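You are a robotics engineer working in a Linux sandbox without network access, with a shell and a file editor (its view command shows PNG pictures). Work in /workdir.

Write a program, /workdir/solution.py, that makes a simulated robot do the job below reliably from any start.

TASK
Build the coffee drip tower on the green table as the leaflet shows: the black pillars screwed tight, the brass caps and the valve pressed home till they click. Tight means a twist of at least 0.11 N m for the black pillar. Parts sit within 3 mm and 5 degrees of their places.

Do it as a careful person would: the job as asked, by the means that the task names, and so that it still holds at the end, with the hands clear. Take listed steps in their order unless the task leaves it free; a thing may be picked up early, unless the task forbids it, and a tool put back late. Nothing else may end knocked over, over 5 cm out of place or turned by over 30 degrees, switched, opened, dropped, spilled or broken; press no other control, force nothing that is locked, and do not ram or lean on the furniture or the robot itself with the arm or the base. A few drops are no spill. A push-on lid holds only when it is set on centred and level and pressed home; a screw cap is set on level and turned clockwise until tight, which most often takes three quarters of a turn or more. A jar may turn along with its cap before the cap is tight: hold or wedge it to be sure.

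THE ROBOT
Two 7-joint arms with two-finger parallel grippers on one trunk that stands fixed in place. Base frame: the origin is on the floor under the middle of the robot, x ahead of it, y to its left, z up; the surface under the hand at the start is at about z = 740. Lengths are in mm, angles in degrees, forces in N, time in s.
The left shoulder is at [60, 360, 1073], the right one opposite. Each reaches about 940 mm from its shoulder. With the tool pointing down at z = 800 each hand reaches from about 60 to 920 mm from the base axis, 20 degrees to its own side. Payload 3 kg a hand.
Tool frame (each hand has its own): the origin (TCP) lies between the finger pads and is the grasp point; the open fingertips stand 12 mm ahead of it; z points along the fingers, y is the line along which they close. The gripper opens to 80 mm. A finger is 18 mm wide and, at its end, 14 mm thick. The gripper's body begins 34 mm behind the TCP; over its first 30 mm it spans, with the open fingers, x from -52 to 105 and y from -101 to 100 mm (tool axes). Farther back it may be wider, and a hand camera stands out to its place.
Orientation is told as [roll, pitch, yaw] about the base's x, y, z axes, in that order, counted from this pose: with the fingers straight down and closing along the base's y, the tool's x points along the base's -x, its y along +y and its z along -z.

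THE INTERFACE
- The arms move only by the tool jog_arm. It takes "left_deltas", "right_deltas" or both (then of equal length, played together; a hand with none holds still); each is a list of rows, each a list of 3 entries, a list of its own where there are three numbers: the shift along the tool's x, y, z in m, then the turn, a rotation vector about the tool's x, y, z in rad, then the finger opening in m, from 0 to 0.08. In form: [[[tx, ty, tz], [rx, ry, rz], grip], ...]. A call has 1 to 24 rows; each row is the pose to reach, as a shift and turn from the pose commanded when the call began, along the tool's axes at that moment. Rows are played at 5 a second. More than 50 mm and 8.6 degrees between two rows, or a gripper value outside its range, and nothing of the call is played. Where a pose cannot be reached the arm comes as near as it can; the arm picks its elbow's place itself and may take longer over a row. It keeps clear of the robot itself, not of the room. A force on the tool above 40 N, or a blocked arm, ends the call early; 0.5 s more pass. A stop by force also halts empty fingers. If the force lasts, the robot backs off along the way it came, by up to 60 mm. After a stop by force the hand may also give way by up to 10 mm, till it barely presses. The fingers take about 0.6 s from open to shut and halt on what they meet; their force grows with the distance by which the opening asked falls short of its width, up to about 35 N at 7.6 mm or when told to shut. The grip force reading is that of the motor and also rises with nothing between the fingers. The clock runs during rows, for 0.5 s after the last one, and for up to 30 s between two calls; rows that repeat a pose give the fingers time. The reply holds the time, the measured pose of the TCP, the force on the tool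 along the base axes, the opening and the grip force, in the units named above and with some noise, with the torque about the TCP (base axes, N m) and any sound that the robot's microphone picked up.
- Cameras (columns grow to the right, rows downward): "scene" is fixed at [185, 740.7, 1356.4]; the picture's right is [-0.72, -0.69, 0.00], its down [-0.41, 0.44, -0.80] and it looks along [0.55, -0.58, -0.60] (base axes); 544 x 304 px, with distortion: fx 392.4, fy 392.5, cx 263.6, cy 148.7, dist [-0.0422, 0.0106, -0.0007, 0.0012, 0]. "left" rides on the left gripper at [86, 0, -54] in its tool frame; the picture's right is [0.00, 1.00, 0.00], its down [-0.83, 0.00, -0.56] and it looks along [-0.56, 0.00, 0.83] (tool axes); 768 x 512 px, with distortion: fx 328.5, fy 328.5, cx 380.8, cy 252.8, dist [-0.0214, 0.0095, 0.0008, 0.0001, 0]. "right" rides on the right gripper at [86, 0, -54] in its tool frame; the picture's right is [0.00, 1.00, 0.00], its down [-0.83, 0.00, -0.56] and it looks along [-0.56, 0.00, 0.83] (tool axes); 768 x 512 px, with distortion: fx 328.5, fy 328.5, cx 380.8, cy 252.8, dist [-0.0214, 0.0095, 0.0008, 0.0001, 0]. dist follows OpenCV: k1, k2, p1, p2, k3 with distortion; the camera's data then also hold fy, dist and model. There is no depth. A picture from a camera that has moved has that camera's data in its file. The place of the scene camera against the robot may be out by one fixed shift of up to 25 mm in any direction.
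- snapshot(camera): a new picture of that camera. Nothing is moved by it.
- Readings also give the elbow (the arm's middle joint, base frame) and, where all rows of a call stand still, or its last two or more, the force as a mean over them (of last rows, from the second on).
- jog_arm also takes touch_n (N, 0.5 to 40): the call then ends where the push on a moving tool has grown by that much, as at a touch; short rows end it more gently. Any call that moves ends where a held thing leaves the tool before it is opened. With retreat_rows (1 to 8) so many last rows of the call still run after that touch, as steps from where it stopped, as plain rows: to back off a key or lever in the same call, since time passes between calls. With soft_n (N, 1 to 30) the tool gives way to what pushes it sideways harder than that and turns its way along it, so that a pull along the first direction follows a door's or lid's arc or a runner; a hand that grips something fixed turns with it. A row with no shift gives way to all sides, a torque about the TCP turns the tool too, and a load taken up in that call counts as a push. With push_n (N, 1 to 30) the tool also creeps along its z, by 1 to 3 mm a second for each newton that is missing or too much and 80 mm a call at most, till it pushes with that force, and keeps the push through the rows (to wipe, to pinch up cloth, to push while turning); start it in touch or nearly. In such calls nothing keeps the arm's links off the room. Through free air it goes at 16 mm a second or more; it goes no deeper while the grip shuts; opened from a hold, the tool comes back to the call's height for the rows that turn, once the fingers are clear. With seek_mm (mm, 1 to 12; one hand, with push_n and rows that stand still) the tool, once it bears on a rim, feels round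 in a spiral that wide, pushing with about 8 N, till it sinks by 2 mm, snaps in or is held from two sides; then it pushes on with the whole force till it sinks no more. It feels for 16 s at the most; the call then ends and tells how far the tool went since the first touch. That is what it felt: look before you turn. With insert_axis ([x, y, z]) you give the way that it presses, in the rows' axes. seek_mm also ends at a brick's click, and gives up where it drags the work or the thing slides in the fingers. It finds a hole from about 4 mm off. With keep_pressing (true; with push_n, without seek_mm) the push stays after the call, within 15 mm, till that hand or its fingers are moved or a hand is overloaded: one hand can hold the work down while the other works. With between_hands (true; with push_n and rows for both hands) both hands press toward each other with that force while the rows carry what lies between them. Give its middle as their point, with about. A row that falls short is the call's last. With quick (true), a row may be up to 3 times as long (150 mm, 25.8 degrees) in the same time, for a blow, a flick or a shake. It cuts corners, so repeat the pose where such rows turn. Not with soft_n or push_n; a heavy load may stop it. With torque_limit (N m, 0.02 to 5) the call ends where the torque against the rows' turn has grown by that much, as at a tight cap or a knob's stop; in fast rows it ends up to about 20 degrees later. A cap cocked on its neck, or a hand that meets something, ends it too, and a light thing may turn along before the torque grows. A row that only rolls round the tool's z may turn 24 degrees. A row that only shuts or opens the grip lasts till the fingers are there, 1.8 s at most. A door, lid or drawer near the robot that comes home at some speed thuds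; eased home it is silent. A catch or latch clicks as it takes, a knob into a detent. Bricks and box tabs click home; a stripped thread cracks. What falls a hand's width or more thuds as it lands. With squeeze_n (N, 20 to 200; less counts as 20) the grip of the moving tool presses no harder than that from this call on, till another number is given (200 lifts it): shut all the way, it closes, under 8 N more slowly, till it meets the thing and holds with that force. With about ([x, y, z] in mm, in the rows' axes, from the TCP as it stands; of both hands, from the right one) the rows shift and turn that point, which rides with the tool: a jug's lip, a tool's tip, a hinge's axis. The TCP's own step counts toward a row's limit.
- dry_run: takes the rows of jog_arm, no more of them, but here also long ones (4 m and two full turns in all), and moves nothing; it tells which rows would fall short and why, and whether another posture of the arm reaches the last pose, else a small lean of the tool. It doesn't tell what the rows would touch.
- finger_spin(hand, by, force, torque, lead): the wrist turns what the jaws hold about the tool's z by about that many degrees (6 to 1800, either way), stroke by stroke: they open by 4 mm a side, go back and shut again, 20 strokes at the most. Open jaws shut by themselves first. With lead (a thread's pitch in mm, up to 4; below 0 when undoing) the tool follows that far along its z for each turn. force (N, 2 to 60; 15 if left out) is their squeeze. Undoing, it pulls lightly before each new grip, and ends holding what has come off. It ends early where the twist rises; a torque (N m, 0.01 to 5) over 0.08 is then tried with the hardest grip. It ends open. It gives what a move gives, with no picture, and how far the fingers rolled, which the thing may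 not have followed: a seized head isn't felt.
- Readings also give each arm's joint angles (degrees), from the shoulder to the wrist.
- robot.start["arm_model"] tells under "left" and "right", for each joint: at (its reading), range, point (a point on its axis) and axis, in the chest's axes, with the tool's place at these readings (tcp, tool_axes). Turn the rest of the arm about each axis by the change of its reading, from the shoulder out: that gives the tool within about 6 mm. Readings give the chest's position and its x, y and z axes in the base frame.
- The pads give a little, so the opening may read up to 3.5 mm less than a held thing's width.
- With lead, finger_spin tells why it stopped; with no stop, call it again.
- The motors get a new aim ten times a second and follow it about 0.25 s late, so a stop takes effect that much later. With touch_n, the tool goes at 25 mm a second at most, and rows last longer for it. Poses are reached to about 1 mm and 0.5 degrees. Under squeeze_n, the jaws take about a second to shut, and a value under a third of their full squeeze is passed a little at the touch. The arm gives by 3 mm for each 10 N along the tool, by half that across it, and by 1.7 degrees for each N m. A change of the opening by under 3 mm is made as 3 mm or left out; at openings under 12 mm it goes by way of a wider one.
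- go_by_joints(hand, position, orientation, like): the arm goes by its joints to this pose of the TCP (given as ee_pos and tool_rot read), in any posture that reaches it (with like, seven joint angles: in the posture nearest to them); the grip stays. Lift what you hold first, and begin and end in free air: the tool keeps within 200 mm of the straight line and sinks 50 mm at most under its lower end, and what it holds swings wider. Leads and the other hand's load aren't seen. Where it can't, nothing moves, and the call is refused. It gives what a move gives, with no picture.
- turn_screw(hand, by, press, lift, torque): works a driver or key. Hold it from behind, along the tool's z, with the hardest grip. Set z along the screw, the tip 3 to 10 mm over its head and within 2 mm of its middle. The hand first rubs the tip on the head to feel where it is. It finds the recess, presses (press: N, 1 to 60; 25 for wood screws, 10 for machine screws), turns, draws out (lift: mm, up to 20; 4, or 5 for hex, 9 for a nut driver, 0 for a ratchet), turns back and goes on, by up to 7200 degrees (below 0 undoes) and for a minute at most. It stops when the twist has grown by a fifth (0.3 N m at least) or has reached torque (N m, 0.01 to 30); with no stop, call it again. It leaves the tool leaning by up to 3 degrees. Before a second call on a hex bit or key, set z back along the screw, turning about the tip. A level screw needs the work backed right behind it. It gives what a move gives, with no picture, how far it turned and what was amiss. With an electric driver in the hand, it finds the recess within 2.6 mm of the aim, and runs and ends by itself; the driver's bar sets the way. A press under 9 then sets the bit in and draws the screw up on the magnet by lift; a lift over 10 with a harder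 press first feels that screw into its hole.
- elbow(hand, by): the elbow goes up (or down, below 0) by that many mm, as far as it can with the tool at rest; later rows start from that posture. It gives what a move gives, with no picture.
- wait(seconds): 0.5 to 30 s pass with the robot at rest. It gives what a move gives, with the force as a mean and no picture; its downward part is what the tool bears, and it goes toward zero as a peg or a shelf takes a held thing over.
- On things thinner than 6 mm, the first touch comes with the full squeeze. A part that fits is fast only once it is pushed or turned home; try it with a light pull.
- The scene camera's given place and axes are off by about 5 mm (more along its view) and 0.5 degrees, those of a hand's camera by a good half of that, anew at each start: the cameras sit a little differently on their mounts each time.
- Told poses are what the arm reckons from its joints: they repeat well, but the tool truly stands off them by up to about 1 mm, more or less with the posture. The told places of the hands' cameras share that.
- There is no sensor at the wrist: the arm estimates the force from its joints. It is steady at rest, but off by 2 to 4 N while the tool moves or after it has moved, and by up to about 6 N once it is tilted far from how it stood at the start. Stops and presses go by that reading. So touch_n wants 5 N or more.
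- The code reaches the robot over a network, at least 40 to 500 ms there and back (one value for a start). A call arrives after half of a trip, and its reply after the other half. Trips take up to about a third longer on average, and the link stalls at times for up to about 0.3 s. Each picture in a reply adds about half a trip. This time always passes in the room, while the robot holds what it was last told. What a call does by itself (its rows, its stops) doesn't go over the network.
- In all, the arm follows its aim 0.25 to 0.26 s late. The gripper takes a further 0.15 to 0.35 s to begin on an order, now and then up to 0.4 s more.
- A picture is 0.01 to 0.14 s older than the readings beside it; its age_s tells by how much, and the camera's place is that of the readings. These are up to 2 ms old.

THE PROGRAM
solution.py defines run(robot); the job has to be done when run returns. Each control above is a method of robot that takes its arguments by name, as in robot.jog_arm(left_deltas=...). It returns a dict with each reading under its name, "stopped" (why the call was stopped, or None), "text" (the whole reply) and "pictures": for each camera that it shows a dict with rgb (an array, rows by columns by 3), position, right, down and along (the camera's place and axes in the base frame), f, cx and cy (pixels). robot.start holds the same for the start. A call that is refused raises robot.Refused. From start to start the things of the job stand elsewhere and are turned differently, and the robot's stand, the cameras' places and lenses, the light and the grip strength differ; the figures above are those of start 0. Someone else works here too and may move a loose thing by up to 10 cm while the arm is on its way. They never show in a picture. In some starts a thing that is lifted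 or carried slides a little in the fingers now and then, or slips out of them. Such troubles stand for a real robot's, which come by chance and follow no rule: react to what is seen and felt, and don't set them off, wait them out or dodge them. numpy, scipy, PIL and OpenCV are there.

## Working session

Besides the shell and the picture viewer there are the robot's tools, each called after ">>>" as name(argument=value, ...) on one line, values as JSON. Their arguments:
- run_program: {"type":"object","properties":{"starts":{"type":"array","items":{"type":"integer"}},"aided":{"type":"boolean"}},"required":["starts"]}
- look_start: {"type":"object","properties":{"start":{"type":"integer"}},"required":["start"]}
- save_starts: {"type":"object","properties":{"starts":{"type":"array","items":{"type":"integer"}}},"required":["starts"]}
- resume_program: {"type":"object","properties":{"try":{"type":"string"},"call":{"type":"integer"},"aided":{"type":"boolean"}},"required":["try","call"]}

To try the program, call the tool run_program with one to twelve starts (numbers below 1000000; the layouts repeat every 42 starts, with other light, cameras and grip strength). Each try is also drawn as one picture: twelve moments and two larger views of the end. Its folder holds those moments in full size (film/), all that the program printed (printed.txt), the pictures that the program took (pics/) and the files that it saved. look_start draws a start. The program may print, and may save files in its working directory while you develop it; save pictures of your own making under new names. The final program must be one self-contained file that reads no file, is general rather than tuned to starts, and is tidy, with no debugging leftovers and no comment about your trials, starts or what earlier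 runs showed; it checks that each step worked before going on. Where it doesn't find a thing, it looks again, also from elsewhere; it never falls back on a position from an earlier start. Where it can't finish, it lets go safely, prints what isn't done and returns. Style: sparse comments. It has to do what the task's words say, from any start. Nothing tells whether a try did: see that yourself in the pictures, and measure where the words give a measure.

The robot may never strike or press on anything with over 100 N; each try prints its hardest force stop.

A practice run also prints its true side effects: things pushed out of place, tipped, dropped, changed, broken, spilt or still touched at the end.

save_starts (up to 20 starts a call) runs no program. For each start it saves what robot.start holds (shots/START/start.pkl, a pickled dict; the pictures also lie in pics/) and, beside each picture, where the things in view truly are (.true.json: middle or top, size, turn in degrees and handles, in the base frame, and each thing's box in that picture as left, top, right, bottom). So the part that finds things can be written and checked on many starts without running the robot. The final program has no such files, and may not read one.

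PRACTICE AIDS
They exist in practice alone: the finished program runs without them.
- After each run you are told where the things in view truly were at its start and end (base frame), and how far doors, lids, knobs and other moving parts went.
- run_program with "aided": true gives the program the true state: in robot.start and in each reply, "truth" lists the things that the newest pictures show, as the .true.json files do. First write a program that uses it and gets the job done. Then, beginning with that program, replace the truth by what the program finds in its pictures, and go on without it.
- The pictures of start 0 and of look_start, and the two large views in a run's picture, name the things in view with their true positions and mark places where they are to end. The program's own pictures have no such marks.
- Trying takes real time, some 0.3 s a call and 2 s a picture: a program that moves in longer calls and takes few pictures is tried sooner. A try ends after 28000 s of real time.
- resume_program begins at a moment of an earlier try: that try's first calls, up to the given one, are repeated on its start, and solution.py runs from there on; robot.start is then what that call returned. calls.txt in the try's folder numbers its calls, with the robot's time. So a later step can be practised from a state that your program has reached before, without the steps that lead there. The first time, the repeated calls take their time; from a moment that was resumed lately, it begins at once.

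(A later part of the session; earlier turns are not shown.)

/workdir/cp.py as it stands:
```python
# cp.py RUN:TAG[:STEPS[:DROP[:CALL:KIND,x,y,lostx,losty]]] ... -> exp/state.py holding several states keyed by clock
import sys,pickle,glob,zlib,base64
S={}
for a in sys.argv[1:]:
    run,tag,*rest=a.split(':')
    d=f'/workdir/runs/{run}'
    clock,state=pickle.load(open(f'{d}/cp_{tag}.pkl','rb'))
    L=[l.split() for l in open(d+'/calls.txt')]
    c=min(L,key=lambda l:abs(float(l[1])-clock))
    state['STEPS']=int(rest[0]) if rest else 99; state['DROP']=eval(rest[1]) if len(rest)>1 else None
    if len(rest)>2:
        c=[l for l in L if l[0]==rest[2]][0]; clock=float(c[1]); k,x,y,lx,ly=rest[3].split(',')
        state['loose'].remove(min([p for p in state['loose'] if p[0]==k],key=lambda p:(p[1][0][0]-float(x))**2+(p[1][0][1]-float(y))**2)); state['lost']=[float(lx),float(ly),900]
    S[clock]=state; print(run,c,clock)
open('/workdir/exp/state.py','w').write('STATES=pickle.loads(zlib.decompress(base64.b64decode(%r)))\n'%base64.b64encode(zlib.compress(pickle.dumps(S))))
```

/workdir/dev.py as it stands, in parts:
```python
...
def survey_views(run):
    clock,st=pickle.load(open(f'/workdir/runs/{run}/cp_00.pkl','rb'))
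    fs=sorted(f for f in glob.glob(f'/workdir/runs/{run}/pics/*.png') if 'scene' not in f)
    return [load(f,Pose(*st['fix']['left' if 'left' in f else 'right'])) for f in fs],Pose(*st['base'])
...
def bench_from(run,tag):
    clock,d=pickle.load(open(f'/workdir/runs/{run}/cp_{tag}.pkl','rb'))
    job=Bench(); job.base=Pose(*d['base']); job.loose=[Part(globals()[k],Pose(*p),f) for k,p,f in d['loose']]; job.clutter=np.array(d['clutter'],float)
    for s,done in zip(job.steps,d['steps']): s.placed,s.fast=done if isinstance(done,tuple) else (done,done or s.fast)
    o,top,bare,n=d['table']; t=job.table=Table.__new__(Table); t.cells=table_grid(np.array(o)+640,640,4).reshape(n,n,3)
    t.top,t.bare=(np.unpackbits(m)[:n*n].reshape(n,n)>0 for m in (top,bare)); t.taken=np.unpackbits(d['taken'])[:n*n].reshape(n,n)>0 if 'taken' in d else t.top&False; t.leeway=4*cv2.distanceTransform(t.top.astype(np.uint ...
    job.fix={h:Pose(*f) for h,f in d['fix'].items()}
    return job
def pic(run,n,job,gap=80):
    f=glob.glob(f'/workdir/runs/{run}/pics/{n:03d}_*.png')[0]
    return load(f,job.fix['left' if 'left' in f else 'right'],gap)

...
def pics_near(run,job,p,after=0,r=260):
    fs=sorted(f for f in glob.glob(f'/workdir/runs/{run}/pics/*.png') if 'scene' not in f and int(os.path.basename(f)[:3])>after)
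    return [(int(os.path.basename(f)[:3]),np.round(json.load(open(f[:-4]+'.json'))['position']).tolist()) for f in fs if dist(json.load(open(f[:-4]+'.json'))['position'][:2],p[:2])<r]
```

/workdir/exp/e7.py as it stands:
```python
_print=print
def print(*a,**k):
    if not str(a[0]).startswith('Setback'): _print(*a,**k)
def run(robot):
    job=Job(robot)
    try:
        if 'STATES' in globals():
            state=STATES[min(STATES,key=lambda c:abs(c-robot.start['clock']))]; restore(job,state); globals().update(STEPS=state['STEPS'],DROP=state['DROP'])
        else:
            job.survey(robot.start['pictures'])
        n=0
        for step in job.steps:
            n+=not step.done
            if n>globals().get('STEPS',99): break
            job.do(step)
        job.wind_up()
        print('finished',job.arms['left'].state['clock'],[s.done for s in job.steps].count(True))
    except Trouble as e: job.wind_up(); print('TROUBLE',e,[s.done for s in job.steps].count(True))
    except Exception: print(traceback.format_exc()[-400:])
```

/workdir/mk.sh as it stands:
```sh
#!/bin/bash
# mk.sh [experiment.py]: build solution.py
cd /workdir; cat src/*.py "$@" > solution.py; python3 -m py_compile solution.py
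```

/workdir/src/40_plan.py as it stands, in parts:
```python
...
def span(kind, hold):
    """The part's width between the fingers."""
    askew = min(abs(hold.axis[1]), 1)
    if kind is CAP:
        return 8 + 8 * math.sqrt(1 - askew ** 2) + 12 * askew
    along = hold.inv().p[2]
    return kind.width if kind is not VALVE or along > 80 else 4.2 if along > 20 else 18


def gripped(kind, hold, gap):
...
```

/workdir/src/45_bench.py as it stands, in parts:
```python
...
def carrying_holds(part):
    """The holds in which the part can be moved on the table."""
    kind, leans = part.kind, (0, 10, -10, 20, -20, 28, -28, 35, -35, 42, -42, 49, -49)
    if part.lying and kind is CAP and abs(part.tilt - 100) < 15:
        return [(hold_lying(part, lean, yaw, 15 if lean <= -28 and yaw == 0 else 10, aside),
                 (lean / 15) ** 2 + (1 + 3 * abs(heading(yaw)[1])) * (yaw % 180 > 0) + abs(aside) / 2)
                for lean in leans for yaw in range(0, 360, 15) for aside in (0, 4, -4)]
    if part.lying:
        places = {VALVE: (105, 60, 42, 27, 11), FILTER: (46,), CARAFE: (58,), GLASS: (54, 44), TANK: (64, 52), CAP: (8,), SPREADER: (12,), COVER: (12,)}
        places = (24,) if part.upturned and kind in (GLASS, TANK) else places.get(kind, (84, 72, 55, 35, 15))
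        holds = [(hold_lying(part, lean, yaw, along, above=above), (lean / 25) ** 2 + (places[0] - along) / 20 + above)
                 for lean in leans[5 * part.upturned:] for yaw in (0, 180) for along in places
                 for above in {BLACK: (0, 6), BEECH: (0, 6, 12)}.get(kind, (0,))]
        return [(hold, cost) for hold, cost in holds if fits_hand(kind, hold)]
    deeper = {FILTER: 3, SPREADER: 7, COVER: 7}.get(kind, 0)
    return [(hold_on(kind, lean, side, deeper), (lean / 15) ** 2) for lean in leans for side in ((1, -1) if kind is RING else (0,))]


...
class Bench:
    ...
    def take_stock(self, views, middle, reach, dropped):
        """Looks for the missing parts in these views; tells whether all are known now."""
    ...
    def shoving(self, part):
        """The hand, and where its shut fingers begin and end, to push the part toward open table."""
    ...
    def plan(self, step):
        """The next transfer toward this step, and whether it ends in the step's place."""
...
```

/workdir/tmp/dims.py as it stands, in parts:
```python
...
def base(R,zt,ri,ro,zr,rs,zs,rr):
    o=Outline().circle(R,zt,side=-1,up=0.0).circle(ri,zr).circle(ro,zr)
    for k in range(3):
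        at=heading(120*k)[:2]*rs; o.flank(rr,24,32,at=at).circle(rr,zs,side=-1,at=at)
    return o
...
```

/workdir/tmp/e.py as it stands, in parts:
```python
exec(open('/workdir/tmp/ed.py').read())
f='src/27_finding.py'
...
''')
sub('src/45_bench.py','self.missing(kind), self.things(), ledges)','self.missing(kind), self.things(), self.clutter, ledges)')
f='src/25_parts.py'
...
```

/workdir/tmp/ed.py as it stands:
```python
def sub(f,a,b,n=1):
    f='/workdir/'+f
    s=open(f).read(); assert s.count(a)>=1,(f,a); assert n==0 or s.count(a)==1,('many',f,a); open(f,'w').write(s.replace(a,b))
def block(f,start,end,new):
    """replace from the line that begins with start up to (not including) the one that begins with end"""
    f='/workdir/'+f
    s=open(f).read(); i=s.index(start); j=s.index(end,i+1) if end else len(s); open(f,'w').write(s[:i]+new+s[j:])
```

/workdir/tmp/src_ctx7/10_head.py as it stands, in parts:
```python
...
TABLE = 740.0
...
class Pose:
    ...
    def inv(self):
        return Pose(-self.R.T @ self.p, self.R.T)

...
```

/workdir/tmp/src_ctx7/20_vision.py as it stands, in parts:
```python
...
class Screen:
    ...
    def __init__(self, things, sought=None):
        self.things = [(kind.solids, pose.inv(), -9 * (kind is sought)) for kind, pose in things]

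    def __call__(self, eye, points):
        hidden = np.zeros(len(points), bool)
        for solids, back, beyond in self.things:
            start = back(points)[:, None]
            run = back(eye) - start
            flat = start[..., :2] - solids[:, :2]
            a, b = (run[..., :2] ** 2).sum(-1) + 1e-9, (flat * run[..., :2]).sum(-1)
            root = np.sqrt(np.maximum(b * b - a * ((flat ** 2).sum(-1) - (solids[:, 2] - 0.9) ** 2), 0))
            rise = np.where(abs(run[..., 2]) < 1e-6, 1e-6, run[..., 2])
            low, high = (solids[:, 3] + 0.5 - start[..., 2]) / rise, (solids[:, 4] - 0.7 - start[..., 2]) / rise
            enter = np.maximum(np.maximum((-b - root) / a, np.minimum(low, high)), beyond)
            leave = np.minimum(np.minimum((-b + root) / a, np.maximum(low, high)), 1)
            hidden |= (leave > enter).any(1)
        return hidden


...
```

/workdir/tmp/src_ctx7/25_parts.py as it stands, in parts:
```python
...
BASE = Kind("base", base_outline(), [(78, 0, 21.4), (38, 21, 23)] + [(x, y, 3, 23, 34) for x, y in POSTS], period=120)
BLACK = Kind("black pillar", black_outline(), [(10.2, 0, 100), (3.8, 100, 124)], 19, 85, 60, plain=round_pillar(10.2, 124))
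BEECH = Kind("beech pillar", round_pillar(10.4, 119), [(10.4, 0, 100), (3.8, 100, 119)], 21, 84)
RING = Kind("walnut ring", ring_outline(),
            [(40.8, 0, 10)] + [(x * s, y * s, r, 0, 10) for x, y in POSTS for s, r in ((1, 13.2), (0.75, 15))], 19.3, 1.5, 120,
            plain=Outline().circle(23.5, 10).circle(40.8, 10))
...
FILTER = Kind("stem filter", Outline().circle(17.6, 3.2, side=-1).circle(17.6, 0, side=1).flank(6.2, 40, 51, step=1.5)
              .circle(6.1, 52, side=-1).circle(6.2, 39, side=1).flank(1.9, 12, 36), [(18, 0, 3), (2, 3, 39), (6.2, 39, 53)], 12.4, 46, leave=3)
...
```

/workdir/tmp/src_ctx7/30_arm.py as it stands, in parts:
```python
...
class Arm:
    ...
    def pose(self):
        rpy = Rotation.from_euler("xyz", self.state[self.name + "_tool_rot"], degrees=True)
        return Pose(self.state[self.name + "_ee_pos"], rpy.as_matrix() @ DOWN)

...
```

```bash
cd /workdir && python3 - <<'E'
exec(open('/workdir/tmp/ed.py').read())
f='src/20_vision.py'
sub(f,"self.things = [(kind.solids, pose.inv(), -9 * (kind is sought)) for kind, pose in things]","self.things = [(kind.solids, pose.inv(), -9 * (kind is sought), 23 * (kind is RING is not sought and pose.p[2] < TABLE + 5))\n                       for kind, pose in things]")
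sub(f,"for solids, back, beyond in self.things:","for solids, back, beyond, hole in self.things:")
sub(f,"hidden |= (leave > enter).any(1)","hidden |= (leave > enter).any(1) & (np.hypot(*start[:, 0, :2].T) >= hole)")
sub(f,"23 * (kind is RING is not sought and pose.p[2] < TABLE + 5)","23 * (kind is RING and pose.p[2] < TABLE + 5)")
E
cat > tmp/t24.py <<'E'
exec(open('/workdir/dev.py').read())
run='049_start44'; job=bench_from(run,'s2'); j0=bench_from(run,'00')
job.first_views=survey_views(run)[0][:16]; job.first_places=[(BASE,j0.base.p)]+[(p.kind,p.middle) for p in j0.loose]
V=[pic(run,n,job) for n in (250,252,254)]
print(job.take_stock(V,np.array([553,247,914.]),190,True)); p=job.loose[-1]; print(p.kind.name,p.middle,p.pose.axis)
try: tr,final=job.plan([s for s in job.steps if not s.done][0]); print(tr.cost,tr.hand,tr.part.kind.name,tr.hold.inv().p,(tr.start@tr.hold.inv()).axis,tr.end.p,final)
except Trouble as e: print(e); h,a,b=job.shoving(p); print(h,a.p,a.axis,b.p-a.p)
job.loose.pop()
L=[n for n,_ in pics_near(run,job,np.array([760,520]),255,260)]; print(L)
for ns in (L[:3],L[-3:]):
    V=[pic(run,n,job) for n in ns]; print(job.take_stock(V,np.array([760,520,914.]),190,True),job.loose[-1].middle)
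E
python3 tmp/t24.py
```

```text
True
stem filter [563.63 272.84 752.3 ] [ 0.59  0.77 -0.22]
no way to take and place the stem filterTraceback (most recent call last):
  File "/workdir/tmp/t24.py", line 6, in <module>
    try: tr,final=job.plan([s for s in job.steps if not s.done][0]); print(tr.cost,tr.hand,tr.part.kind.name,tr.hold.inv().p,(tr.start@tr.hold.inv()).axis,tr.end.p,final)
                  ~~~~~~~~^^^^^^^^^^^^^^^^^^^^^^^^^^^^^^^^^^^^^^^^^
  File "<string>", line 1599, in plan
Trouble: no way to take and place the stem filter

During handling of the above exception, another exception occurred:

Traceback (most recent call last):
  File "/workdir/tmp/t24.py", line 7, in <module>
    except Trouble as e: print(e); h,a,b=job.shoving(p); print(h,a.p,a.axis,b.p-a.p)
                                         ~~~~~~~~~~~^^^
  File "<string>", line 1576, in shoving
Trouble: no way to shift the stem filter
```

```bash
cd /workdir && python3 - <<'E'
exec(open('/workdir/tmp/ed.py').read())
f='src/40_plan.py'
sub(f,'''    along = hold.inv().p[2]
    return kind.width if''','''    along = hold.inv().p[2]
    if kind is FILTER and along < 20:
        return 35.2
    return kind.width if''')
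f='src/45_bench.py'
sub(f,"FILTER: (46,),","FILTER: (46, 1),")
sub(f,"{BLACK: (0, 6), BEECH: (0, 6, 12)}","{BLACK: (0, 6), BEECH: (0, 6, 12), FILTER: (0, 2, 4)}")
sub(f,"(places[0] - along) / 20 + above)","(places[0] - along) / (5 if kind is FILTER else 20) + above)")
E
python3 tmp/t24.py
```

```text
True
stem filter [563.63 272.84 752.3 ] [ 0.59  0.77 -0.22]
23.031681126518894 left stem filter [-8.3   0.   -0.29] [-0.11 -0.14 -0.98] [524.67 438.66 758.15] False
[258, 295, 297, 304, 306, 308, 310, 313, 315, 317]
True [750.29 514.05 782.42]
True [750.29 514.05 782.42]
```

```bash
cd /workdir && python3 cp.py 049_start48:s1:1 049_start44:s2:1 049_start46:18:1 && ./mk.sh exp/util.py exp/state.py exp/hooks.py exp/e7.py
```

```text
049_start48 ['113', '581.2', 's', 'jog_arm'] 581.2
049_start44 ['215', '765.1', 's', 'jog_arm'] 765.1
049_start46 ['466', '1345.5', 's', 'jog_arm'] 1345.5
```

>>> resume_program(try="049_start48", call=113, aided=true)

```text
start 48: the program ran to its end; ended at 729 s after 59 calls; force stops 0; side effects: none; picture: runs/050_start48/film.png
truly, at the start (base frame, mm): beech pillar middle [646.0, 24.0, 811.0], turned -92.0 degrees; beech pillar middle [644.0, -31.0, 811.0], turned -92.0 degrees; beech pillar middle [641.0, -86.0, 811.0], turned -92.0 degrees; walnut ring middle [385.0, 229.0, 745.0], turned 170.0 degrees; walnut ring middle [724.0, 337.0, 745.0], turned -112.0 degrees; amber carafe middle [438.0, 478.0, 774.0], turned -109.0 degrees; grounds glass middle [751.0, 474.0, 774.0], turned -169.0 degrees; blue drip tank middle [542.0, 289.0, 779.0], turned 86.0 degrees; stem filter middle [866.0, 42.0, 766.0], turned 152.0 degrees; drip spreader middle [801.0, 166.0, 748.0], turned -91.0 degrees; tank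 cover middle [731.0, -35.0, 748.0], turned 172.0 degrees; black pillar middle [576.0, 27.0, 814.0], turned -92.0 degrees; brass cap middle [428.0, 51.0, 748.0], turned 91.0 degrees; black pillar middle [574.0, -28.0, 814.0], turned -92.0 degrees; brass cap middle [574.0, -185.0, 748.0], turned 37.0 degrees; black pillar middle [572.0, -83.0, 814.0], turned -92.0 degrees
truly, at the end (base frame, mm): beech pillar middle [646.0, 24.0, 811.0], turned -92.0 degrees; beech pillar middle [644.0, -31.0, 811.0], turned -92.0 degrees; beech pillar middle [641.0, -86.0, 811.0], turned -92.0 degrees; walnut ring middle [385.0, 229.0, 745.0], turned 170.0 degrees; walnut ring middle [724.0, 337.0, 745.0], turned -112.0 degrees; amber carafe middle [574.0, 165.0, 797.0], turned -68.0 degrees; grounds glass middle [751.0, 474.0, 774.0], turned -169.0 degrees; blue drip tank middle [542.0, 289.0, 779.0], turned 86.0 degrees; stem filter middle [866.0, 42.0, 766.0], turned 152.0 degrees; drip spreader middle [801.0, 166.0, 748.0], turned -91.0 degrees; tank cover middle [731.0, -35.0, 748.0], turned 172.0 degrees; black pillar middle [631.0, 152.0, 825.0], turned -56.0 degrees; brass cap middle [428.0, 51.0, 748.0], turned 91.0 degrees; black pillar middle [535.0, 120.0, 825.0], turned -41.0 degrees; brass cap middle [574.0, -185.0, 748.0], turned 37.0 degrees; black pillar middle [556.0, 219.0, 825.0], turned -145.0 degrees
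finished 729.0 5
```

>>> resume_program(try="049_start44", call=215, aided=true)

```text
start 44: the program ran to its end; ended at 889 s after 57 calls; force stops 0; side effects: none; picture: runs/051_start44/film.png
truly, at the start (base frame, mm): beech pillar middle [722.0, -51.0, 811.0], turned -82.0 degrees; beech pillar middle [729.0, -106.0, 811.0], turned -82.0 degrees; beech pillar middle [736.0, -160.0, 811.0], turned -82.0 degrees; walnut ring middle [572.0, 284.0, 745.0], turned -173.0 degrees; walnut ring middle [437.0, 119.0, 745.0], turned 168.0 degrees; amber carafe middle [593.0, 423.0, 774.0], turned 94.0 degrees; grounds glass middle [423.0, 409.0, 774.0], turned -56.0 degrees; blue drip tank middle [408.0, 263.0, 779.0], turned -7.0 degrees; stem filter middle [689.0, 270.0, 766.0], turned 42.0 degrees; drip spreader middle [773.0, 155.0, 748.0], turned -141.0 degrees; tank cover middle [827.0, 17.0, 748.0], turned 173.0 degrees; black pillar middle [652.0, -61.0, 814.0], turned -82.0 degrees; brass cap middle [545.0, -154.0, 748.0], turned 126.0 degrees; black pillar middle [660.0, -115.0, 814.0], turned -82.0 degrees; brass cap middle [490.0, -141.0, 748.0], turned -126.0 degrees; black pillar middle [667.0, -170.0, 814.0], turned -82.0 degrees
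truly, at the end (base frame, mm): beech pillar middle [722.0, -51.0, 811.0], turned -82.0 degrees; beech pillar middle [729.0, -106.0, 811.0], turned -82.0 degrees; beech pillar middle [736.0, -160.0, 811.0], turned -82.0 degrees; walnut ring middle [572.0, 283.0, 745.0], turned -173.0 degrees; walnut ring middle [620.0, 97.0, 868.0], turned 144.0 degrees; amber carafe middle [628.0, 109.0, 797.0], turned -48.0 degrees; grounds glass middle [628.0, 108.0, 889.0], turned -92.0 degrees; blue drip tank middle [408.0, 263.0, 779.0], turned -7.0 degrees; stem filter middle [628.0, 108.0, 886.0], turned -117.0 degrees; drip spreader middle [400.0, -222.0, 748.0], turned -171.0 degrees; tank cover middle [520.0, -252.0, 748.0], turned 173.0 degrees; black pillar middle [686.0, 103.0, 825.0], turned -50.0 degrees; brass cap middle [545.0, -154.0, 748.0], turned 126.0 degrees; black pillar middle [594.0, 62.0, 825.0], turned -50.0 degrees; brass cap middle [490.0, -141.0, 748.0], turned -126.0 degrees; black pillar middle [605.0, 162.0, 825.0], turned -139.0 degrees
finished 889.3 8
```

```bash
cd /workdir; ls runs | tail -4; cut -c1-200 runs/050_start48/log.txt | grep -v "^    \[" | head -24
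```

```text
049_start50
049_start52
050_start48
051_start44
SEEK [ 488.7  276.3 1011.8]
  refresh 3 base [-0.1 -1.2] 0.1 forgot []
  stock 3 True [('carafe', [401.0, 343.0, 769.0], 98, 0.61, 'T[402.0, 343.0, 769.0] tilt 99')]
PLAN carafe left cost 17.6 pick [401.2 343.3 769. ] -23/-0 stage [ 400. -230.  774.] -90/-0 1.9s
  likeness 0.74 [401.6 343.4 769. ] T[402.0, 343.0, 769.0] tilt 99 d001
  took: moved [0.5 0.3 0. ] gap 46.8 hold [-0.7  0.  -0.2] [0. 0. 0.]
  elbow left crook 233 off 127 -> 57 [-0.2  0.1  0.2]
== checkpoint 01 clock 634.0 wall 572
PLAN carafe right cost 18.3 pick [ 400.  -196.3  769. ] 90/-49 stage [ 700.  -196.3  740. ] 120/50 1.3s
  likeness 0.71 [ 401.  -194.1  769. ] T[401.0, -196.0, 769.0] tilt 99 d002
  took: moved [1.4 2.2 0. ] gap 47.3 hold [-0.6  0.   0.4] [0. 0. 0.]
  elbow right crook 155 off 78 -> 21 [0.  0.1 0.4]
  hold [0.8 0.2 1. ] [-0.2  0.7  0. ] score 0.70 gap 46.5 [ 700.3 -196.6  822.3] tilt 1.0 T[700.0, -197.0, 822.0] tilt 1 d003
== checkpoint 02 clock 670.3 wall 607
PLAN carafe right cost 6.3 pick [ 700.  -196.3  774.1] -15/6 put 48/6 9.7s
  likeness 0.74 [ 699.4 -195.1  774.1] T[699.0, -196.0, 774.0] tilt 0 d004
  took: moved [-0.6  1.2  0. ] gap 47.3 hold [-1.1  0.  -0.5] [0. 0. 0.]
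  hold [-0.   0.1 -0.3] [ 0.   0.1 -0. ] score 0.81 gap 47.3 [573.2 165.3 926.7] tilt 0.2 T[574.0, 164.0, 927.0] tilt 0 d005
  tower [573.7 165. ] -12.2 guides [-0.  0.] -0.0 score 0.79 0.79 d006
  inserted: short 0.1
  seat 0.75 [-0.6  1.6] base [574.1 165.1] -12.3 T[574.0, 165.0, 797.0] tilt 0 d007
== checkpoint 03 clock 715.0 wall 654
  elbow right crook 298 off 150 -> 60 [0.  0.7 0. ]
```

```bash
cd /workdir && ./mk.sh && wc -l solution.py && cp solution.py tmp/final_v1.py
```

```text
2046 solution.py
```

>>> run_program(starts=[100,101,102,103,104,105,106,107,108,109])

```text
start 100: the program ran to its end; ended at 1654 s after 577 calls; force stops 0; side effects: none; picture: runs/052_start100/film.png
truly, at the start (base frame, mm): beech pillar middle [581.0, 38.0, 811.0], turned -86.0 degrees; beech pillar middle [584.0, -17.0, 811.0], turned -86.0 degrees; beech pillar middle [588.0, -72.0, 811.0], turned -86.0 degrees; walnut ring middle [512.0, 333.0, 745.0], turned -93.0 degrees; walnut ring middle [663.0, 364.0, 745.0], turned -84.0 degrees; amber carafe middle [368.0, 458.0, 774.0], turned -27.0 degrees; grounds glass middle [374.0, 191.0, 774.0], turned 157.0 degrees; blue drip tank middle [696.0, 496.0, 779.0], turned 69.0 degrees; stem filter middle [818.0, -20.0, 766.0], turned 90.0 degrees; drip spreader middle [692.0, 4.0, 748.0], turned 9.0 degrees; tank cover middle [790.0, 109.0, 748.0], turned -136.0 degrees; black pillar middle [511.0, 33.0, 814.0], turned -86.0 degrees; brass cap middle [427.0, 62.0, 748.0], turned -145.0 degrees; black pillar middle [515.0, -22.0, 814.0], turned -86.0 degrees; brass cap middle [457.0, 210.0, 748.0], turned 114.0 degrees; black pillar middle [519.0, -77.0, 814.0], turned -86.0 degrees
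truly, at the end (base frame, mm): beech pillar middle [534.0, 122.0, 932.0], turned -116.0 degrees; beech pillar middle [630.0, 148.0, 932.0], turned 18.0 degrees; beech pillar middle [560.0, 219.0, 932.0], turned -86.0 degrees; walnut ring middle [589.0, 159.0, 978.0], turned -105.0 degrees; walnut ring middle [590.0, 159.0, 868.0], turned -106.0 degrees; amber carafe middle [576.0, 163.0, 797.0], turned 33.0 degrees; grounds glass middle [576.0, 162.0, 889.0], turned 141.0 degrees; blue drip tank middle [575.0, 163.0, 1004.0], turned 38.0 degrees; stem filter middle [576.0, 162.0, 885.0], turned 62.0 degrees; drip spreader middle [576.0, 162.0, 924.0], turned -51.0 degrees; tank cover middle [576.0, 164.0, 1044.0], turned 103.0 degrees; black pillar middle [630.0, 147.0, 825.0], turned -44.0 degrees; brass cap middle [534.0, 122.0, 993.0], turned 133.0 degrees; black pillar middle [560.0, 219.0, 825.0], turned -89.0 degrees; brass cap middle [560.0, 219.0, 993.0], turned 157.0 degrees; black pillar middle [533.0, 122.0, 825.0], turned 46.0 degrees
Setback: the black pillar slipped out.
Setback: no clear way for the left arm.
Setback: the beech pillar is not where it was.
Setback: the brass cap is not where it was.
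Setback: the brass cap slipped out.
The drip tower is built.

start 101: the program ran to its end; ended at 1297 s after 493 calls; force stops 0; side effects: none; picture: runs/052_start101/film.png
truly, at the start (base frame, mm): beech pillar middle [707.0, -223.0, 811.0], turned -90.0 degrees; beech pillar middle [707.0, -278.0, 811.0], turned -90.0 degrees; beech pillar middle [707.0, -333.0, 811.0], turned -90.0 degrees; walnut ring middle [467.0, 158.0, 745.0], turned -110.0 degrees; walnut ring middle [755.0, 158.0, 745.0], turned -101.0 degrees; amber carafe middle [617.0, 131.0, 774.0], turned 16.0 degrees; grounds glass middle [607.0, 289.0, 774.0], turned 99.0 degrees; blue drip tank middle [788.0, 310.0, 779.0], turned 87.0 degrees; stem filter middle [487.0, -17.0, 766.0], turned -16.0 degrees; drip spreader middle [789.0, -290.0, 748.0], turned 168.0 degrees; tank cover middle [765.0, -71.0, 748.0], turned -87.0 degrees; black pillar middle [637.0, -223.0, 814.0], turned -90.0 degrees; brass cap middle [482.0, -291.0, 748.0], turned 173.0 degrees; black pillar middle [637.0, -278.0, 814.0], turned -90.0 degrees; brass cap middle [588.0, -443.0, 748.0], turned 128.0 degrees; black pillar middle [637.0, -333.0, 814.0], turned -90.0 degrees
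truly, at the end (base frame, mm): beech pillar middle [681.0, -57.0, 932.0], turned -136.0 degrees; beech pillar middle [612.0, 16.0, 932.0], turned -149.0 degrees; beech pillar middle [584.0, -81.0, 932.0], turned -46.0 degrees; walnut ring middle [640.0, -45.0, 868.0], turned -106.0 degrees; walnut ring middle [622.0, -26.0, 978.0], turned 14.0 degrees; amber carafe middle [627.0, -40.0, 797.0], turned 30.0 degrees; grounds glass middle [627.0, -40.0, 889.0], turned 87.0 degrees; blue drip tank middle [626.0, -40.0, 1004.0], turned 71.0 degrees; stem filter middle [627.0, -40.0, 885.0], turned -37.0 degrees; drip spreader middle [628.0, -40.0, 924.0], turned 17.0 degrees; tank cover middle [626.0, -40.0, 1044.0], turned -118.0 degrees; black pillar middle [612.0, 15.0, 825.0], turned -150.0 degrees; brass cap middle [681.0, -57.0, 993.0], turned 63.0 degrees; black pillar middle [583.0, -81.0, 825.0], turned -60.0 degrees; brass cap middle [584.0, -81.0, 993.0], turned -86.0 degrees; black pillar middle [681.0, -57.0, 825.0], turned -137.0 degrees
Setback: the black pillar slipped out.
Setback: the walnut ring is not where it was.
The drip tower is built.

start 102: the program ran to its end; ended at 1332 s after 472 calls; force stops 0; side effects: none; picture: runs/052_start102/film.png
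truly, at the start (base frame, mm): beech pillar middle [710.0, -70.0, 811.0], turned -92.0 degrees; beech pillar middle [708.0, -125.0, 811.0], turned -92.0 degrees; beech pillar middle [706.0, -180.0, 811.0], turned -92.0 degrees; walnut ring middle [606.0, 302.0, 745.0], turned -86.0 degrees; walnut ring middle [764.0, 292.0, 745.0], turned -99.0 degrees; amber carafe middle [433.0, 251.0, 774.0], turned 169.0 degrees; grounds glass middle [486.0, 393.0, 774.0], turned 124.0 degrees; blue drip tank middle [699.0, 449.0, 779.0], turned 36.0 degrees; stem filter middle [517.0, 48.0, 766.0], turned 90.0 degrees; drip spreader middle [816.0, -120.0, 748.0], turned 162.0 degrees; tank cover middle [812.0, 23.0, 748.0], turned 8.0 degrees; black pillar middle [640.0, -68.0, 814.0], turned -92.0 degrees; brass cap middle [518.0, -172.0, 748.0], turned 152.0 degrees; black pillar middle [638.0, -123.0, 814.0], turned -92.0 degrees; brass cap middle [636.0, 6.0, 748.0], turned -7.0 degrees; black pillar middle [636.0, -178.0, 814.0], turned -92.0 degrees
truly, at the end (base frame, mm): beech pillar middle [685.0, 103.0, 932.0], turned -71.0 degrees; beech pillar middle [592.0, 68.0, 932.0], turned -71.0 degrees; beech pillar middle [608.0, 167.0, 932.0], turned -117.0 degrees; walnut ring middle [643.0, 110.0, 978.0], turned -99.0 degrees; walnut ring middle [644.0, 109.0, 868.0], turned -100.0 degrees; amber carafe middle [629.0, 113.0, 797.0], turned 159.0 degrees; grounds glass middle [629.0, 113.0, 889.0], turned 116.0 degrees; blue drip tank middle [628.0, 111.0, 1004.0], turned 9.0 degrees; stem filter middle [630.0, 113.0, 885.0], turned 116.0 degrees; drip spreader middle [630.0, 113.0, 924.0], turned -116.0 degrees; tank cover middle [627.0, 111.0, 1044.0], turned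 18.0 degrees; black pillar middle [686.0, 103.0, 825.0], turned -52.0 degrees; brass cap middle [608.0, 167.0, 993.0], turned 49.0 degrees; black pillar middle [592.0, 68.0, 825.0], turned -55.0 degrees; brass cap middle [685.0, 103.0, 993.0], turned -54.0 degrees; black pillar middle [608.0, 167.0, 825.0], turned -145.0 degrees
Setback: the black pillar slipped out.
Setback: the walnut ring slipped out.
Setback: the tank cover slipped out.
The drip tower is built.

start 103: the program ran to its end; ended at 1222 s after 430 calls; force stops 0; side effects: none; picture: runs/052_start103/film.png
truly, at the start (base frame, mm): beech pillar middle [714.0, 12.0, 811.0], turned -78.0 degrees; beech pillar middle [725.0, -41.0, 811.0], turned -78.0 degrees; beech pillar middle [737.0, -95.0, 811.0], turned -78.0 degrees; walnut ring middle [588.0, 322.0, 745.0], turned -84.0 degrees; walnut ring middle [780.0, 339.0, 745.0], turned -94.0 degrees; amber carafe middle [465.0, 368.0, 774.0], turned 82.0 degrees; grounds glass middle [721.0, 471.0, 774.0], turned 84.0 degrees; blue drip tank middle [807.0, 491.0, 779.0], turned -100.0 degrees; stem filter middle [881.0, 46.0, 766.0], turned -55.0 degrees; drip spreader middle [416.0, 77.0, 748.0], turned -7.0 degrees; tank cover middle [780.0, 168.0, 748.0], turned 52.0 degrees; black pillar middle [645.0, -2.0, 814.0], turned -78.0 degrees; brass cap middle [493.0, -86.0, 748.0], turned 160.0 degrees; black pillar middle [657.0, -56.0, 814.0], turned -78.0 degrees; brass cap middle [597.0, -231.0, 748.0], turned 148.0 degrees; black pillar middle [669.0, -110.0, 814.0], turned -78.0 degrees
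truly, at the end (base frame, mm): beech pillar middle [685.0, 153.0, 932.0], turned -59.0 degrees; beech pillar middle [609.0, 219.0, 932.0], turned -44.0 degrees; beech pillar middle [590.0, 121.0, 932.0], turned -30.0 degrees; walnut ring middle [642.0, 161.0, 978.0], turned -101.0 degrees; walnut ring middle [643.0, 161.0, 868.0], turned -101.0 degrees; amber carafe middle [627.0, 165.0, 797.0], turned 131.0 degrees; grounds glass middle [628.0, 164.0, 889.0], turned 58.0 degrees; blue drip tank middle [627.0, 163.0, 1004.0], turned -111.0 degrees; stem filter middle [628.0, 164.0, 885.0], turned -141.0 degrees; drip spreader middle [627.0, 164.0, 924.0], turned 27.0 degrees; tank cover middle [627.0, 163.0, 1044.0], turned 26.0 degrees; black pillar middle [685.0, 154.0, 825.0], turned -55.0 degrees; brass cap middle [609.0, 219.0, 993.0], turned 47.0 degrees; black pillar middle [590.0, 121.0, 825.0], turned -56.0 degrees; brass cap middle [590.0, 121.0, 993.0], turned -71.0 degrees; black pillar middle [609.0, 220.0, 825.0], turned 20.0 degrees
The drip tower is built.

start 104: the program ran to its end; ended at 1324 s after 469 calls; force stops 0; side effects: none; picture: runs/052_start104/film.png
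truly, at the start (base frame, mm): beech pillar middle [700.0, 10.0, 811.0], turned -90.0 degrees; beech pillar middle [700.0, -45.0, 811.0], turned -90.0 degrees; beech pillar middle [700.0, -100.0, 811.0], turned -90.0 degrees; walnut ring middle [578.0, 345.0, 745.0], turned -90.0 degrees; walnut ring middle [722.0, 343.0, 745.0], turned -91.0 degrees; amber carafe middle [498.0, 520.0, 774.0], turned 50.0 degrees; grounds glass middle [405.0, 347.0, 774.0], turned 83.0 degrees; blue drip tank middle [669.0, 464.0, 779.0], turned -87.0 degrees; stem filter middle [858.0, 23.0, 766.0], turned 142.0 degrees; drip spreader middle [765.0, 125.0, 748.0], turned 74.0 degrees; tank cover middle [873.0, 99.0, 748.0], turned -3.0 degrees; black pillar middle [630.0, 10.0, 814.0], turned -90.0 degrees; brass cap middle [522.0, -68.0, 748.0], turned 135.0 degrees; black pillar middle [630.0, -45.0, 814.0], turned -90.0 degrees; brass cap middle [497.0, 66.0, 748.0], turned -156.0 degrees; black pillar middle [630.0, -100.0, 814.0], turned -90.0 degrees
truly, at the end (base frame, mm): beech pillar middle [684.0, 153.0, 932.0], turned -68.0 degrees; beech pillar middle [604.0, 213.0, 932.0], turned -67.0 degrees; beech pillar middle [592.0, 113.0, 932.0], turned -52.0 degrees; walnut ring middle [617.0, 147.0, 978.0], turned 143.0 degrees; walnut ring middle [643.0, 158.0, 868.0], turned -97.0 degrees; amber carafe middle [628.0, 159.0, 797.0], turned 59.0 degrees; grounds glass middle [627.0, 159.0, 889.0], turned 76.0 degrees; blue drip tank middle [627.0, 159.0, 1004.0], turned -109.0 degrees; stem filter middle [627.0, 160.0, 885.0], turned -179.0 degrees; drip spreader middle [627.0, 159.0, 924.0], turned -83.0 degrees; tank cover middle [627.0, 159.0, 1044.0], turned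 159.0 degrees; black pillar middle [604.0, 213.0, 825.0], turned -51.0 degrees; brass cap middle [592.0, 113.0, 993.0], turned -66.0 degrees; black pillar middle [685.0, 153.0, 825.0], turned -51.0 degrees; brass cap middle [685.0, 153.0, 993.0], turned 82.0 degrees; black pillar middle [592.0, 113.0, 825.0], turned -112.0 degrees
The drip tower is built.

start 105: the program ran to its end; ended at 1331 s after 478 calls; force stops 0; side effects: none; picture: runs/052_start105/film.png
truly, at the start (base frame, mm): beech pillar middle [635.0, -47.0, 811.0], turned -86.0 degrees; beech pillar middle [639.0, -102.0, 811.0], turned -86.0 degrees; beech pillar middle [642.0, -157.0, 811.0], turned -86.0 degrees; walnut ring middle [542.0, 303.0, 745.0], turned -6.0 degrees; walnut ring middle [737.0, 229.0, 745.0], turned -85.0 degrees; amber carafe middle [358.0, 371.0, 774.0], turned 9.0 degrees; grounds glass middle [511.0, 465.0, 774.0], turned -91.0 degrees; blue drip tank middle [720.0, 370.0, 779.0], turned -23.0 degrees; stem filter middle [825.0, -17.0, 766.0], turned -27.0 degrees; drip spreader middle [730.0, 30.0, 748.0], turned 69.0 degrees; tank cover middle [823.0, 73.0, 748.0], turned 57.0 degrees; black pillar middle [565.0, -52.0, 814.0], turned -86.0 degrees; brass cap middle [454.0, 202.0, 748.0], turned -164.0 degrees; black pillar middle [569.0, -107.0, 814.0], turned -86.0 degrees; brass cap middle [580.0, -280.0, 748.0], turned -173.0 degrees; black pillar middle [573.0, -162.0, 814.0], turned -86.0 degrees
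truly, at the end (base frame, mm): beech pillar middle [635.0, 109.0, 932.0], turned -107.0 degrees; beech pillar middle [554.0, 169.0, 932.0], turned -62.0 degrees; beech pillar middle [543.0, 69.0, 932.0], turned -47.0 degrees; walnut ring middle [591.0, 113.0, 868.0], turned -97.0 degrees; walnut ring middle [592.0, 114.0, 978.0], turned -97.0 degrees; amber carafe middle [576.0, 116.0, 797.0], turned -133.0 degrees; grounds glass middle [576.0, 114.0, 889.0], turned -112.0 degrees; blue drip tank middle [577.0, 115.0, 1004.0], turned -29.0 degrees; stem filter middle [575.0, 114.0, 885.0], turned 101.0 degrees; drip spreader middle [576.0, 113.0, 924.0], turned 77.0 degrees; tank cover middle [576.0, 115.0, 1044.0], turned 52.0 degrees; black pillar middle [635.0, 108.0, 825.0], turned -66.0 degrees; brass cap middle [635.0, 108.0, 993.0], turned -37.0 degrees; black pillar middle [542.0, 69.0, 825.0], turned -52.0 degrees; brass cap middle [543.0, 69.0, 993.0], turned -37.0 degrees; black pillar middle [554.0, 169.0, 825.0], turned 9.0 degrees
Setback: no clear way for the left arm.
The drip tower is built.

start 106: the program ran to its end; ended at 1114 s after 343 calls; force stops 0; side effects: none; picture: runs/052_start106/film.png
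truly, at the start (base frame, mm): beech pillar middle [653.0, -116.0, 811.0], turned -84.0 degrees; beech pillar middle [658.0, -170.0, 811.0], turned -84.0 degrees; beech pillar middle [664.0, -225.0, 811.0], turned -84.0 degrees; walnut ring middle [545.0, 186.0, 745.0], turned -98.0 degrees; walnut ring middle [703.0, 194.0, 745.0], turned -111.0 degrees; amber carafe middle [387.0, 236.0, 774.0], turned 15.0 degrees; grounds glass middle [489.0, 330.0, 774.0], turned 90.0 degrees; blue drip tank middle [717.0, 328.0, 779.0], turned -133.0 degrees; stem filter middle [815.0, -288.0, 766.0], turned 23.0 degrees; drip spreader middle [781.0, -84.0, 748.0], turned -121.0 degrees; tank cover middle [712.0, 29.0, 748.0], turned -107.0 degrees; black pillar middle [583.0, -123.0, 814.0], turned -84.0 degrees; brass cap middle [433.0, 75.0, 748.0], turned 75.0 degrees; black pillar middle [589.0, -178.0, 814.0], turned -84.0 degrees; brass cap middle [439.0, -184.0, 748.0], turned -168.0 degrees; black pillar middle [595.0, -232.0, 814.0], turned -84.0 degrees
truly, at the end (base frame, mm): beech pillar middle [637.0, 0.0, 933.0], turned -124.0 degrees; beech pillar middle [561.0, 64.0, 933.0], turned -155.0 degrees; beech pillar middle [397.0, -51.0, 799.0], turned 127.0 degrees; walnut ring middle [545.0, 186.0, 745.0], turned -98.0 degrees; walnut ring middle [594.0, 8.0, 868.0], turned -100.0 degrees; amber carafe middle [582.0, 12.0, 797.0], turned 6.0 degrees; grounds glass middle [580.0, 11.0, 889.0], turned 79.0 degrees; blue drip tank middle [717.0, 328.0, 779.0], turned -133.0 degrees; stem filter middle [580.0, 10.0, 886.0], turned 58.0 degrees; drip spreader middle [581.0, 12.0, 925.0], turned -161.0 degrees; tank cover middle [400.0, 129.0, 748.0], turned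 -32.0 degrees; black pillar middle [637.0, 0.0, 825.0], turned -69.0 degrees; brass cap middle [433.0, 75.0, 748.0], turned 75.0 degrees; black pillar middle [543.0, -35.0, 825.0], turned -53.0 degrees; brass cap middle [439.0, -184.0, 748.0], turned -168.0 degrees; black pillar middle [560.0, 64.0, 825.0], turned -143.0 degrees
Setback: the beech pillar does not go into its place.
Setback: the right arm did not get there: it fell short.
Setback: the right arm did not get there: it fell short.
Setback: the right arm did not get there: it fell short.
Setback: the right arm did not get there: it fell short.
Setback: the right arm did not get there: it fell short.
Setback: the right arm did not get there: it fell short.
Setback: the right arm did not get there: it fell short.
Setback: the right arm did not get there: it fell short.
Setback: the right arm did not get there: it fell short.
Setback: the right arm did not get there: it fell short.
Setback: the right arm did not get there: it fell short.
Setback: the right arm did not get there: it fell short.
Setback: the right arm did not get there: it fell short.
Setback: the right arm did not get there: it fell short.
Setback: the right arm did not get there: it fell short.
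Setback: the right arm did not get there: it fell short.
Setback: the right arm did not get there: it fell short.
Setback: the right arm did not get there: it fell short.
Setback: the right arm did not get there: it fell short.
Setback: the right arm did not get there: it fell short.
Stopped: gave up on the beech pillar.
Not done: beech pillar, walnut ring, brass cap, brass cap, brass cap, drip tank, drip valve, tank cover

start 107: the program ran to its end; ended at 1455 s after 497 calls; force stops 0; side effects: none; picture: runs/052_start107/film.png
truly, at the start (base frame, mm): beech pillar middle [615.0, -29.0, 811.0], turned -87.0 degrees; beech pillar middle [617.0, -84.0, 811.0], turned -87.0 degrees; beech pillar middle [620.0, -139.0, 811.0], turned -87.0 degrees; walnut ring middle [455.0, 331.0, 745.0], turned -174.0 degrees; walnut ring middle [709.0, 389.0, 745.0], turned -79.0 degrees; amber carafe middle [463.0, 470.0, 774.0], turned -108.0 degrees; grounds glass middle [713.0, 192.0, 774.0], turned -5.0 degrees; blue drip tank middle [552.0, 502.0, 779.0], turned 12.0 degrees; stem filter middle [706.0, -163.0, 766.0], turned -124.0 degrees; drip spreader middle [718.0, 112.0, 748.0], turned -95.0 degrees; tank cover middle [852.0, 85.0, 748.0], turned 55.0 degrees; black pillar middle [545.0, -33.0, 814.0], turned -87.0 degrees; brass cap middle [754.0, -22.0, 748.0], turned 164.0 degrees; black pillar middle [547.0, -88.0, 814.0], turned -87.0 degrees; brass cap middle [754.0, -83.0, 748.0], turned 61.0 degrees; black pillar middle [550.0, -143.0, 814.0], turned -87.0 degrees
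truly, at the end (base frame, mm): beech pillar middle [634.0, 149.0, 932.0], turned -60.0 degrees; beech pillar middle [566.0, 224.0, 932.0], turned -60.0 degrees; beech pillar middle [536.0, 129.0, 932.0], turned -45.0 degrees; walnut ring middle [568.0, 157.0, 978.0], turned 133.0 degrees; walnut ring middle [593.0, 164.0, 868.0], turned 72.0 degrees; amber carafe middle [579.0, 167.0, 797.0], turned -63.0 degrees; grounds glass middle [578.0, 168.0, 889.0], turned 7.0 degrees; blue drip tank middle [579.0, 168.0, 1004.0], turned -21.0 degrees; stem filter middle [578.0, 169.0, 885.0], turned 137.0 degrees; drip spreader middle [579.0, 168.0, 924.0], turned -57.0 degrees; tank cover middle [579.0, 169.0, 1044.0], turned -100.0 degrees; black pillar middle [567.0, 224.0, 825.0], turned -46.0 degrees; brass cap middle [634.0, 149.0, 993.0], turned -64.0 degrees; black pillar middle [536.0, 128.0, 825.0], turned 134.0 degrees; brass cap middle [566.0, 224.0, 993.0], turned 44.0 degrees; black pillar middle [634.0, 150.0, 825.0], turned -2.0 degrees
Setback: the black pillar slipped out.
Setback: the walnut ring slipped out.
Setback: the stem filter slipped out.
The drip tower is built.

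start 108: the program ran to its end; ended at 1458 s after 522 calls; force stops 0; side effects: none; picture: runs/052_start108/film.png
truly, at the start (base frame, mm): beech pillar middle [759.0, -103.0, 811.0], turned -92.0 degrees; beech pillar middle [757.0, -158.0, 811.0], turned -92.0 degrees; beech pillar middle [755.0, -213.0, 811.0], turned -92.0 degrees; walnut ring middle [506.0, 180.0, 745.0], turned 83.0 degrees; walnut ring middle [701.0, 240.0, 745.0], turned 135.0 degrees; amber carafe middle [628.0, 402.0, 774.0], turned 124.0 degrees; grounds glass middle [841.0, 214.0, 774.0], turned 29.0 degrees; blue drip tank middle [755.0, 387.0, 779.0], turned 45.0 degrees; stem filter middle [543.0, -3.0, 766.0], turned 138.0 degrees; drip spreader middle [921.0, -207.0, 748.0], turned 49.0 degrees; tank cover middle [820.0, 61.0, 748.0], turned 64.0 degrees; black pillar middle [689.0, -100.0, 814.0], turned -92.0 degrees; brass cap middle [532.0, -99.0, 748.0], turned 60.0 degrees; black pillar middle [687.0, -155.0, 814.0], turned -92.0 degrees; brass cap middle [574.0, -92.0, 748.0], turned -148.0 degrees; black pillar middle [685.0, -210.0, 814.0], turned -92.0 degrees
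truly, at the end (base frame, mm): beech pillar middle [738.0, 50.0, 932.0], turned -92.0 degrees; beech pillar middle [667.0, 122.0, 932.0], turned -73.0 degrees; beech pillar middle [641.0, 25.0, 932.0], turned -47.0 degrees; walnut ring middle [672.0, 55.0, 868.0], turned 135.0 degrees; walnut ring middle [696.0, 62.0, 978.0], turned -105.0 degrees; amber carafe middle [682.0, 65.0, 797.0], turned 94.0 degrees; grounds glass middle [682.0, 66.0, 889.0], turned 30.0 degrees; blue drip tank middle [682.0, 66.0, 1004.0], turned 30.0 degrees; stem filter middle [682.0, 66.0, 885.0], turned 93.0 degrees; drip spreader middle [681.0, 66.0, 924.0], turned 168.0 degrees; tank cover middle [681.0, 66.0, 1044.0], turned 54.0 degrees; black pillar middle [738.0, 50.0, 825.0], turned -74.0 degrees; brass cap middle [667.0, 122.0, 993.0], turned 34.0 degrees; black pillar middle [641.0, 25.0, 825.0], turned -59.0 degrees; brass cap middle [641.0, 25.0, 993.0], turned -46.0 degrees; black pillar middle [667.0, 122.0, 825.0], turned -148.0 degrees
Setback: the black pillar slipped out.
Setback: the brass cap slipped out.
The drip tower is built.

start 109: the program ran to its end; ended at 1370 s after 409 calls; force stops 0; side effects: none; picture: runs/052_start109/film.png
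truly, at the start (base frame, mm): beech pillar middle [539.0, -192.0, 811.0], turned -70.0 degrees; beech pillar middle [558.0, -244.0, 811.0], turned -70.0 degrees; beech pillar middle [577.0, -296.0, 811.0], turned -70.0 degrees; walnut ring middle [417.0, 150.0, 745.0], turned 165.0 degrees; walnut ring middle [704.0, 195.0, 745.0], turned 83.0 degrees; amber carafe middle [427.0, 297.0, 774.0], turned -41.0 degrees; grounds glass middle [575.0, 230.0, 774.0], turned -68.0 degrees; blue drip tank middle [608.0, 348.0, 779.0], turned -93.0 degrees; stem filter middle [432.0, -56.0, 766.0], turned -33.0 degrees; drip spreader middle [721.0, -3.0, 748.0], turned 114.0 degrees; tank cover middle [734.0, -323.0, 748.0], turned 54.0 degrees; black pillar middle [474.0, -216.0, 814.0], turned -70.0 degrees; brass cap middle [775.0, -67.0, 748.0], turned 129.0 degrees; black pillar middle [492.0, -268.0, 814.0], turned -70.0 degrees; brass cap middle [797.0, -213.0, 748.0], turned 132.0 degrees; black pillar middle [511.0, -319.0, 814.0], turned -70.0 degrees
truly, at the end (base frame, mm): beech pillar middle [634.0, -47.0, 933.0], turned -65.0 degrees; beech pillar middle [557.0, 17.0, 933.0], turned -144.0 degrees; beech pillar middle [540.0, -82.0, 933.0], turned -35.0 degrees; walnut ring middle [568.0, -48.0, 868.0], turned 140.0 degrees; walnut ring middle [572.0, -23.0, 978.0], turned 20.0 degrees; amber carafe middle [576.0, -37.0, 797.0], turned 40.0 degrees; grounds glass middle [578.0, -37.0, 889.0], turned -63.0 degrees; blue drip tank middle [608.0, 348.0, 779.0], turned -93.0 degrees; stem filter middle [577.0, -36.0, 886.0], turned -58.0 degrees; drip spreader middle [578.0, -37.0, 925.0], turned 119.0 degrees; tank cover middle [734.0, -323.0, 748.0],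 turned 54.0 degrees; black pillar middle [634.0, -47.0, 825.0], turned -68.0 degrees; brass cap middle [635.0, -47.0, 994.0], turned 12.0 degrees; black pillar middle [557.0, 17.0, 825.0], turned -70.0 degrees; brass cap middle [798.0, -212.0, 748.0], turned 92.0 degrees; black pillar middle [540.0, -82.0, 825.0], turned -53.0 degrees
Setback: the brass cap slipped out.
Setback: the beech pillar slipped out.
Setback: no clear way for the right arm.
Setback: no clear way for the right arm.
Setback: no clear way for the right arm.
Setback: no clear way for the right arm.
Setback: no clear way for the right arm.
Setback: no clear way for the right arm.
Setback: no clear way for the right arm.
Setback: no clear way for the right arm.
Setback: no clear way for the right arm.
Setback: no clear way for the right arm.
Setback: no clear way for the right arm.
Setback: no clear way for the right arm.
Setback: no clear way for the right arm.
Setback: no clear way for the right arm.
Setback: no clear way for the right arm.
Setback: no clear way for the right arm.
Setback: no clear way for the right arm.
Setback: no clear way for the right arm.
Setback: no clear way for the right arm.
Setback: no clear way for the right arm.
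Setback: no clear way for the right arm.
Stopped: gave up on the brass cap.
Not done: brass cap, drip tank, drip valve, tank cover
```

```bash
cd /workdir; ls runs/052_start106 runs/052_start106/film; tail -50 runs/052_start106/calls.txt | awk '{printf "%s:%s:%s ",$1,$2,$4}'; echo; ls runs/052_start106/pics | grep png | tail -30 | tr '\n' ' '
```

```text
runs/052_start106:
calls.txt
film
film.png
pics
printed.txt
solution.py

runs/052_start106/film:
00_0s.png
01_24s.png
02_40s.png
03_99s.png
04_134s.png
05_245s.png
06_358s.png
07_506s.png
08_649s.png
09_806s.png
10_942s.png
11_1114s.png
294:934.3:jog_arm 295:935.8:jog_arm 296:936.1:snapshot 297:938.3:jog_arm 298:940.5:jog_arm 299:942.1:jog_arm 300:943.6:jog_arm 301:948.2:jog_arm 302:955.0:jog_arm 303:961.0:jog_arm 304:964.3:jog_arm 305:970.5:jog_arm 306:977.0:jog_arm 307:978.0:jog_arm 308:982.9:jog_arm 309:986.7:jog_arm 310:988.9:jog_arm 311:992.7:jog_arm 312:995.6:jog_arm 313:1001.0:jog_arm 314:1006.9:jog_arm 315:1008.9:jog_arm 316:1014.4:jog_arm 317:1016.6:jog_arm 318:1020.4:jog_arm 319:1023.5:jog_arm 320:1029.7:jog_arm 321:1032.5:jog_arm 322:1041.0:jog_arm 323:1045.3:jog_arm 324:1051.3:jog_arm 325:1052.3:jog_arm 326:1055.4:jog_arm 327:1062.1:jog_arm 328:1065.7:jog_arm 329:1073.2:jog_arm 330:1077.5:jog_arm 331:1080.7:jog_arm 332:1082.0:jog_arm 333:1083.6:jog_arm 334:1084.8:jog_arm 335:1091.1:jog_arm 336:1094.9:jog_arm 337:1096.4:elbow 338:1097.6:elbow 339:1100.4:jog_arm 340:1101.9:elbow 341:1105.2:jog_arm 342:1111.0:go_by_joints 343:1113.8:jog_arm 
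172_left.png 179_left.png 186_left.png 190_right.png 197_right.png 204_right.png 206_right.png 214_right.png 219_right.png 226_right.png 228_right.png 236_right.png 243_right.png 245_right.png 253_right.png 258_right.png 265_right.png 267_right.png 274_right.png 280_right.png 285_right.png 290_right.png 295_right.png 300_right.png 306_right.png 311_right.png 316_right.png 321_right.png 326_right.png 331_right.png 
```

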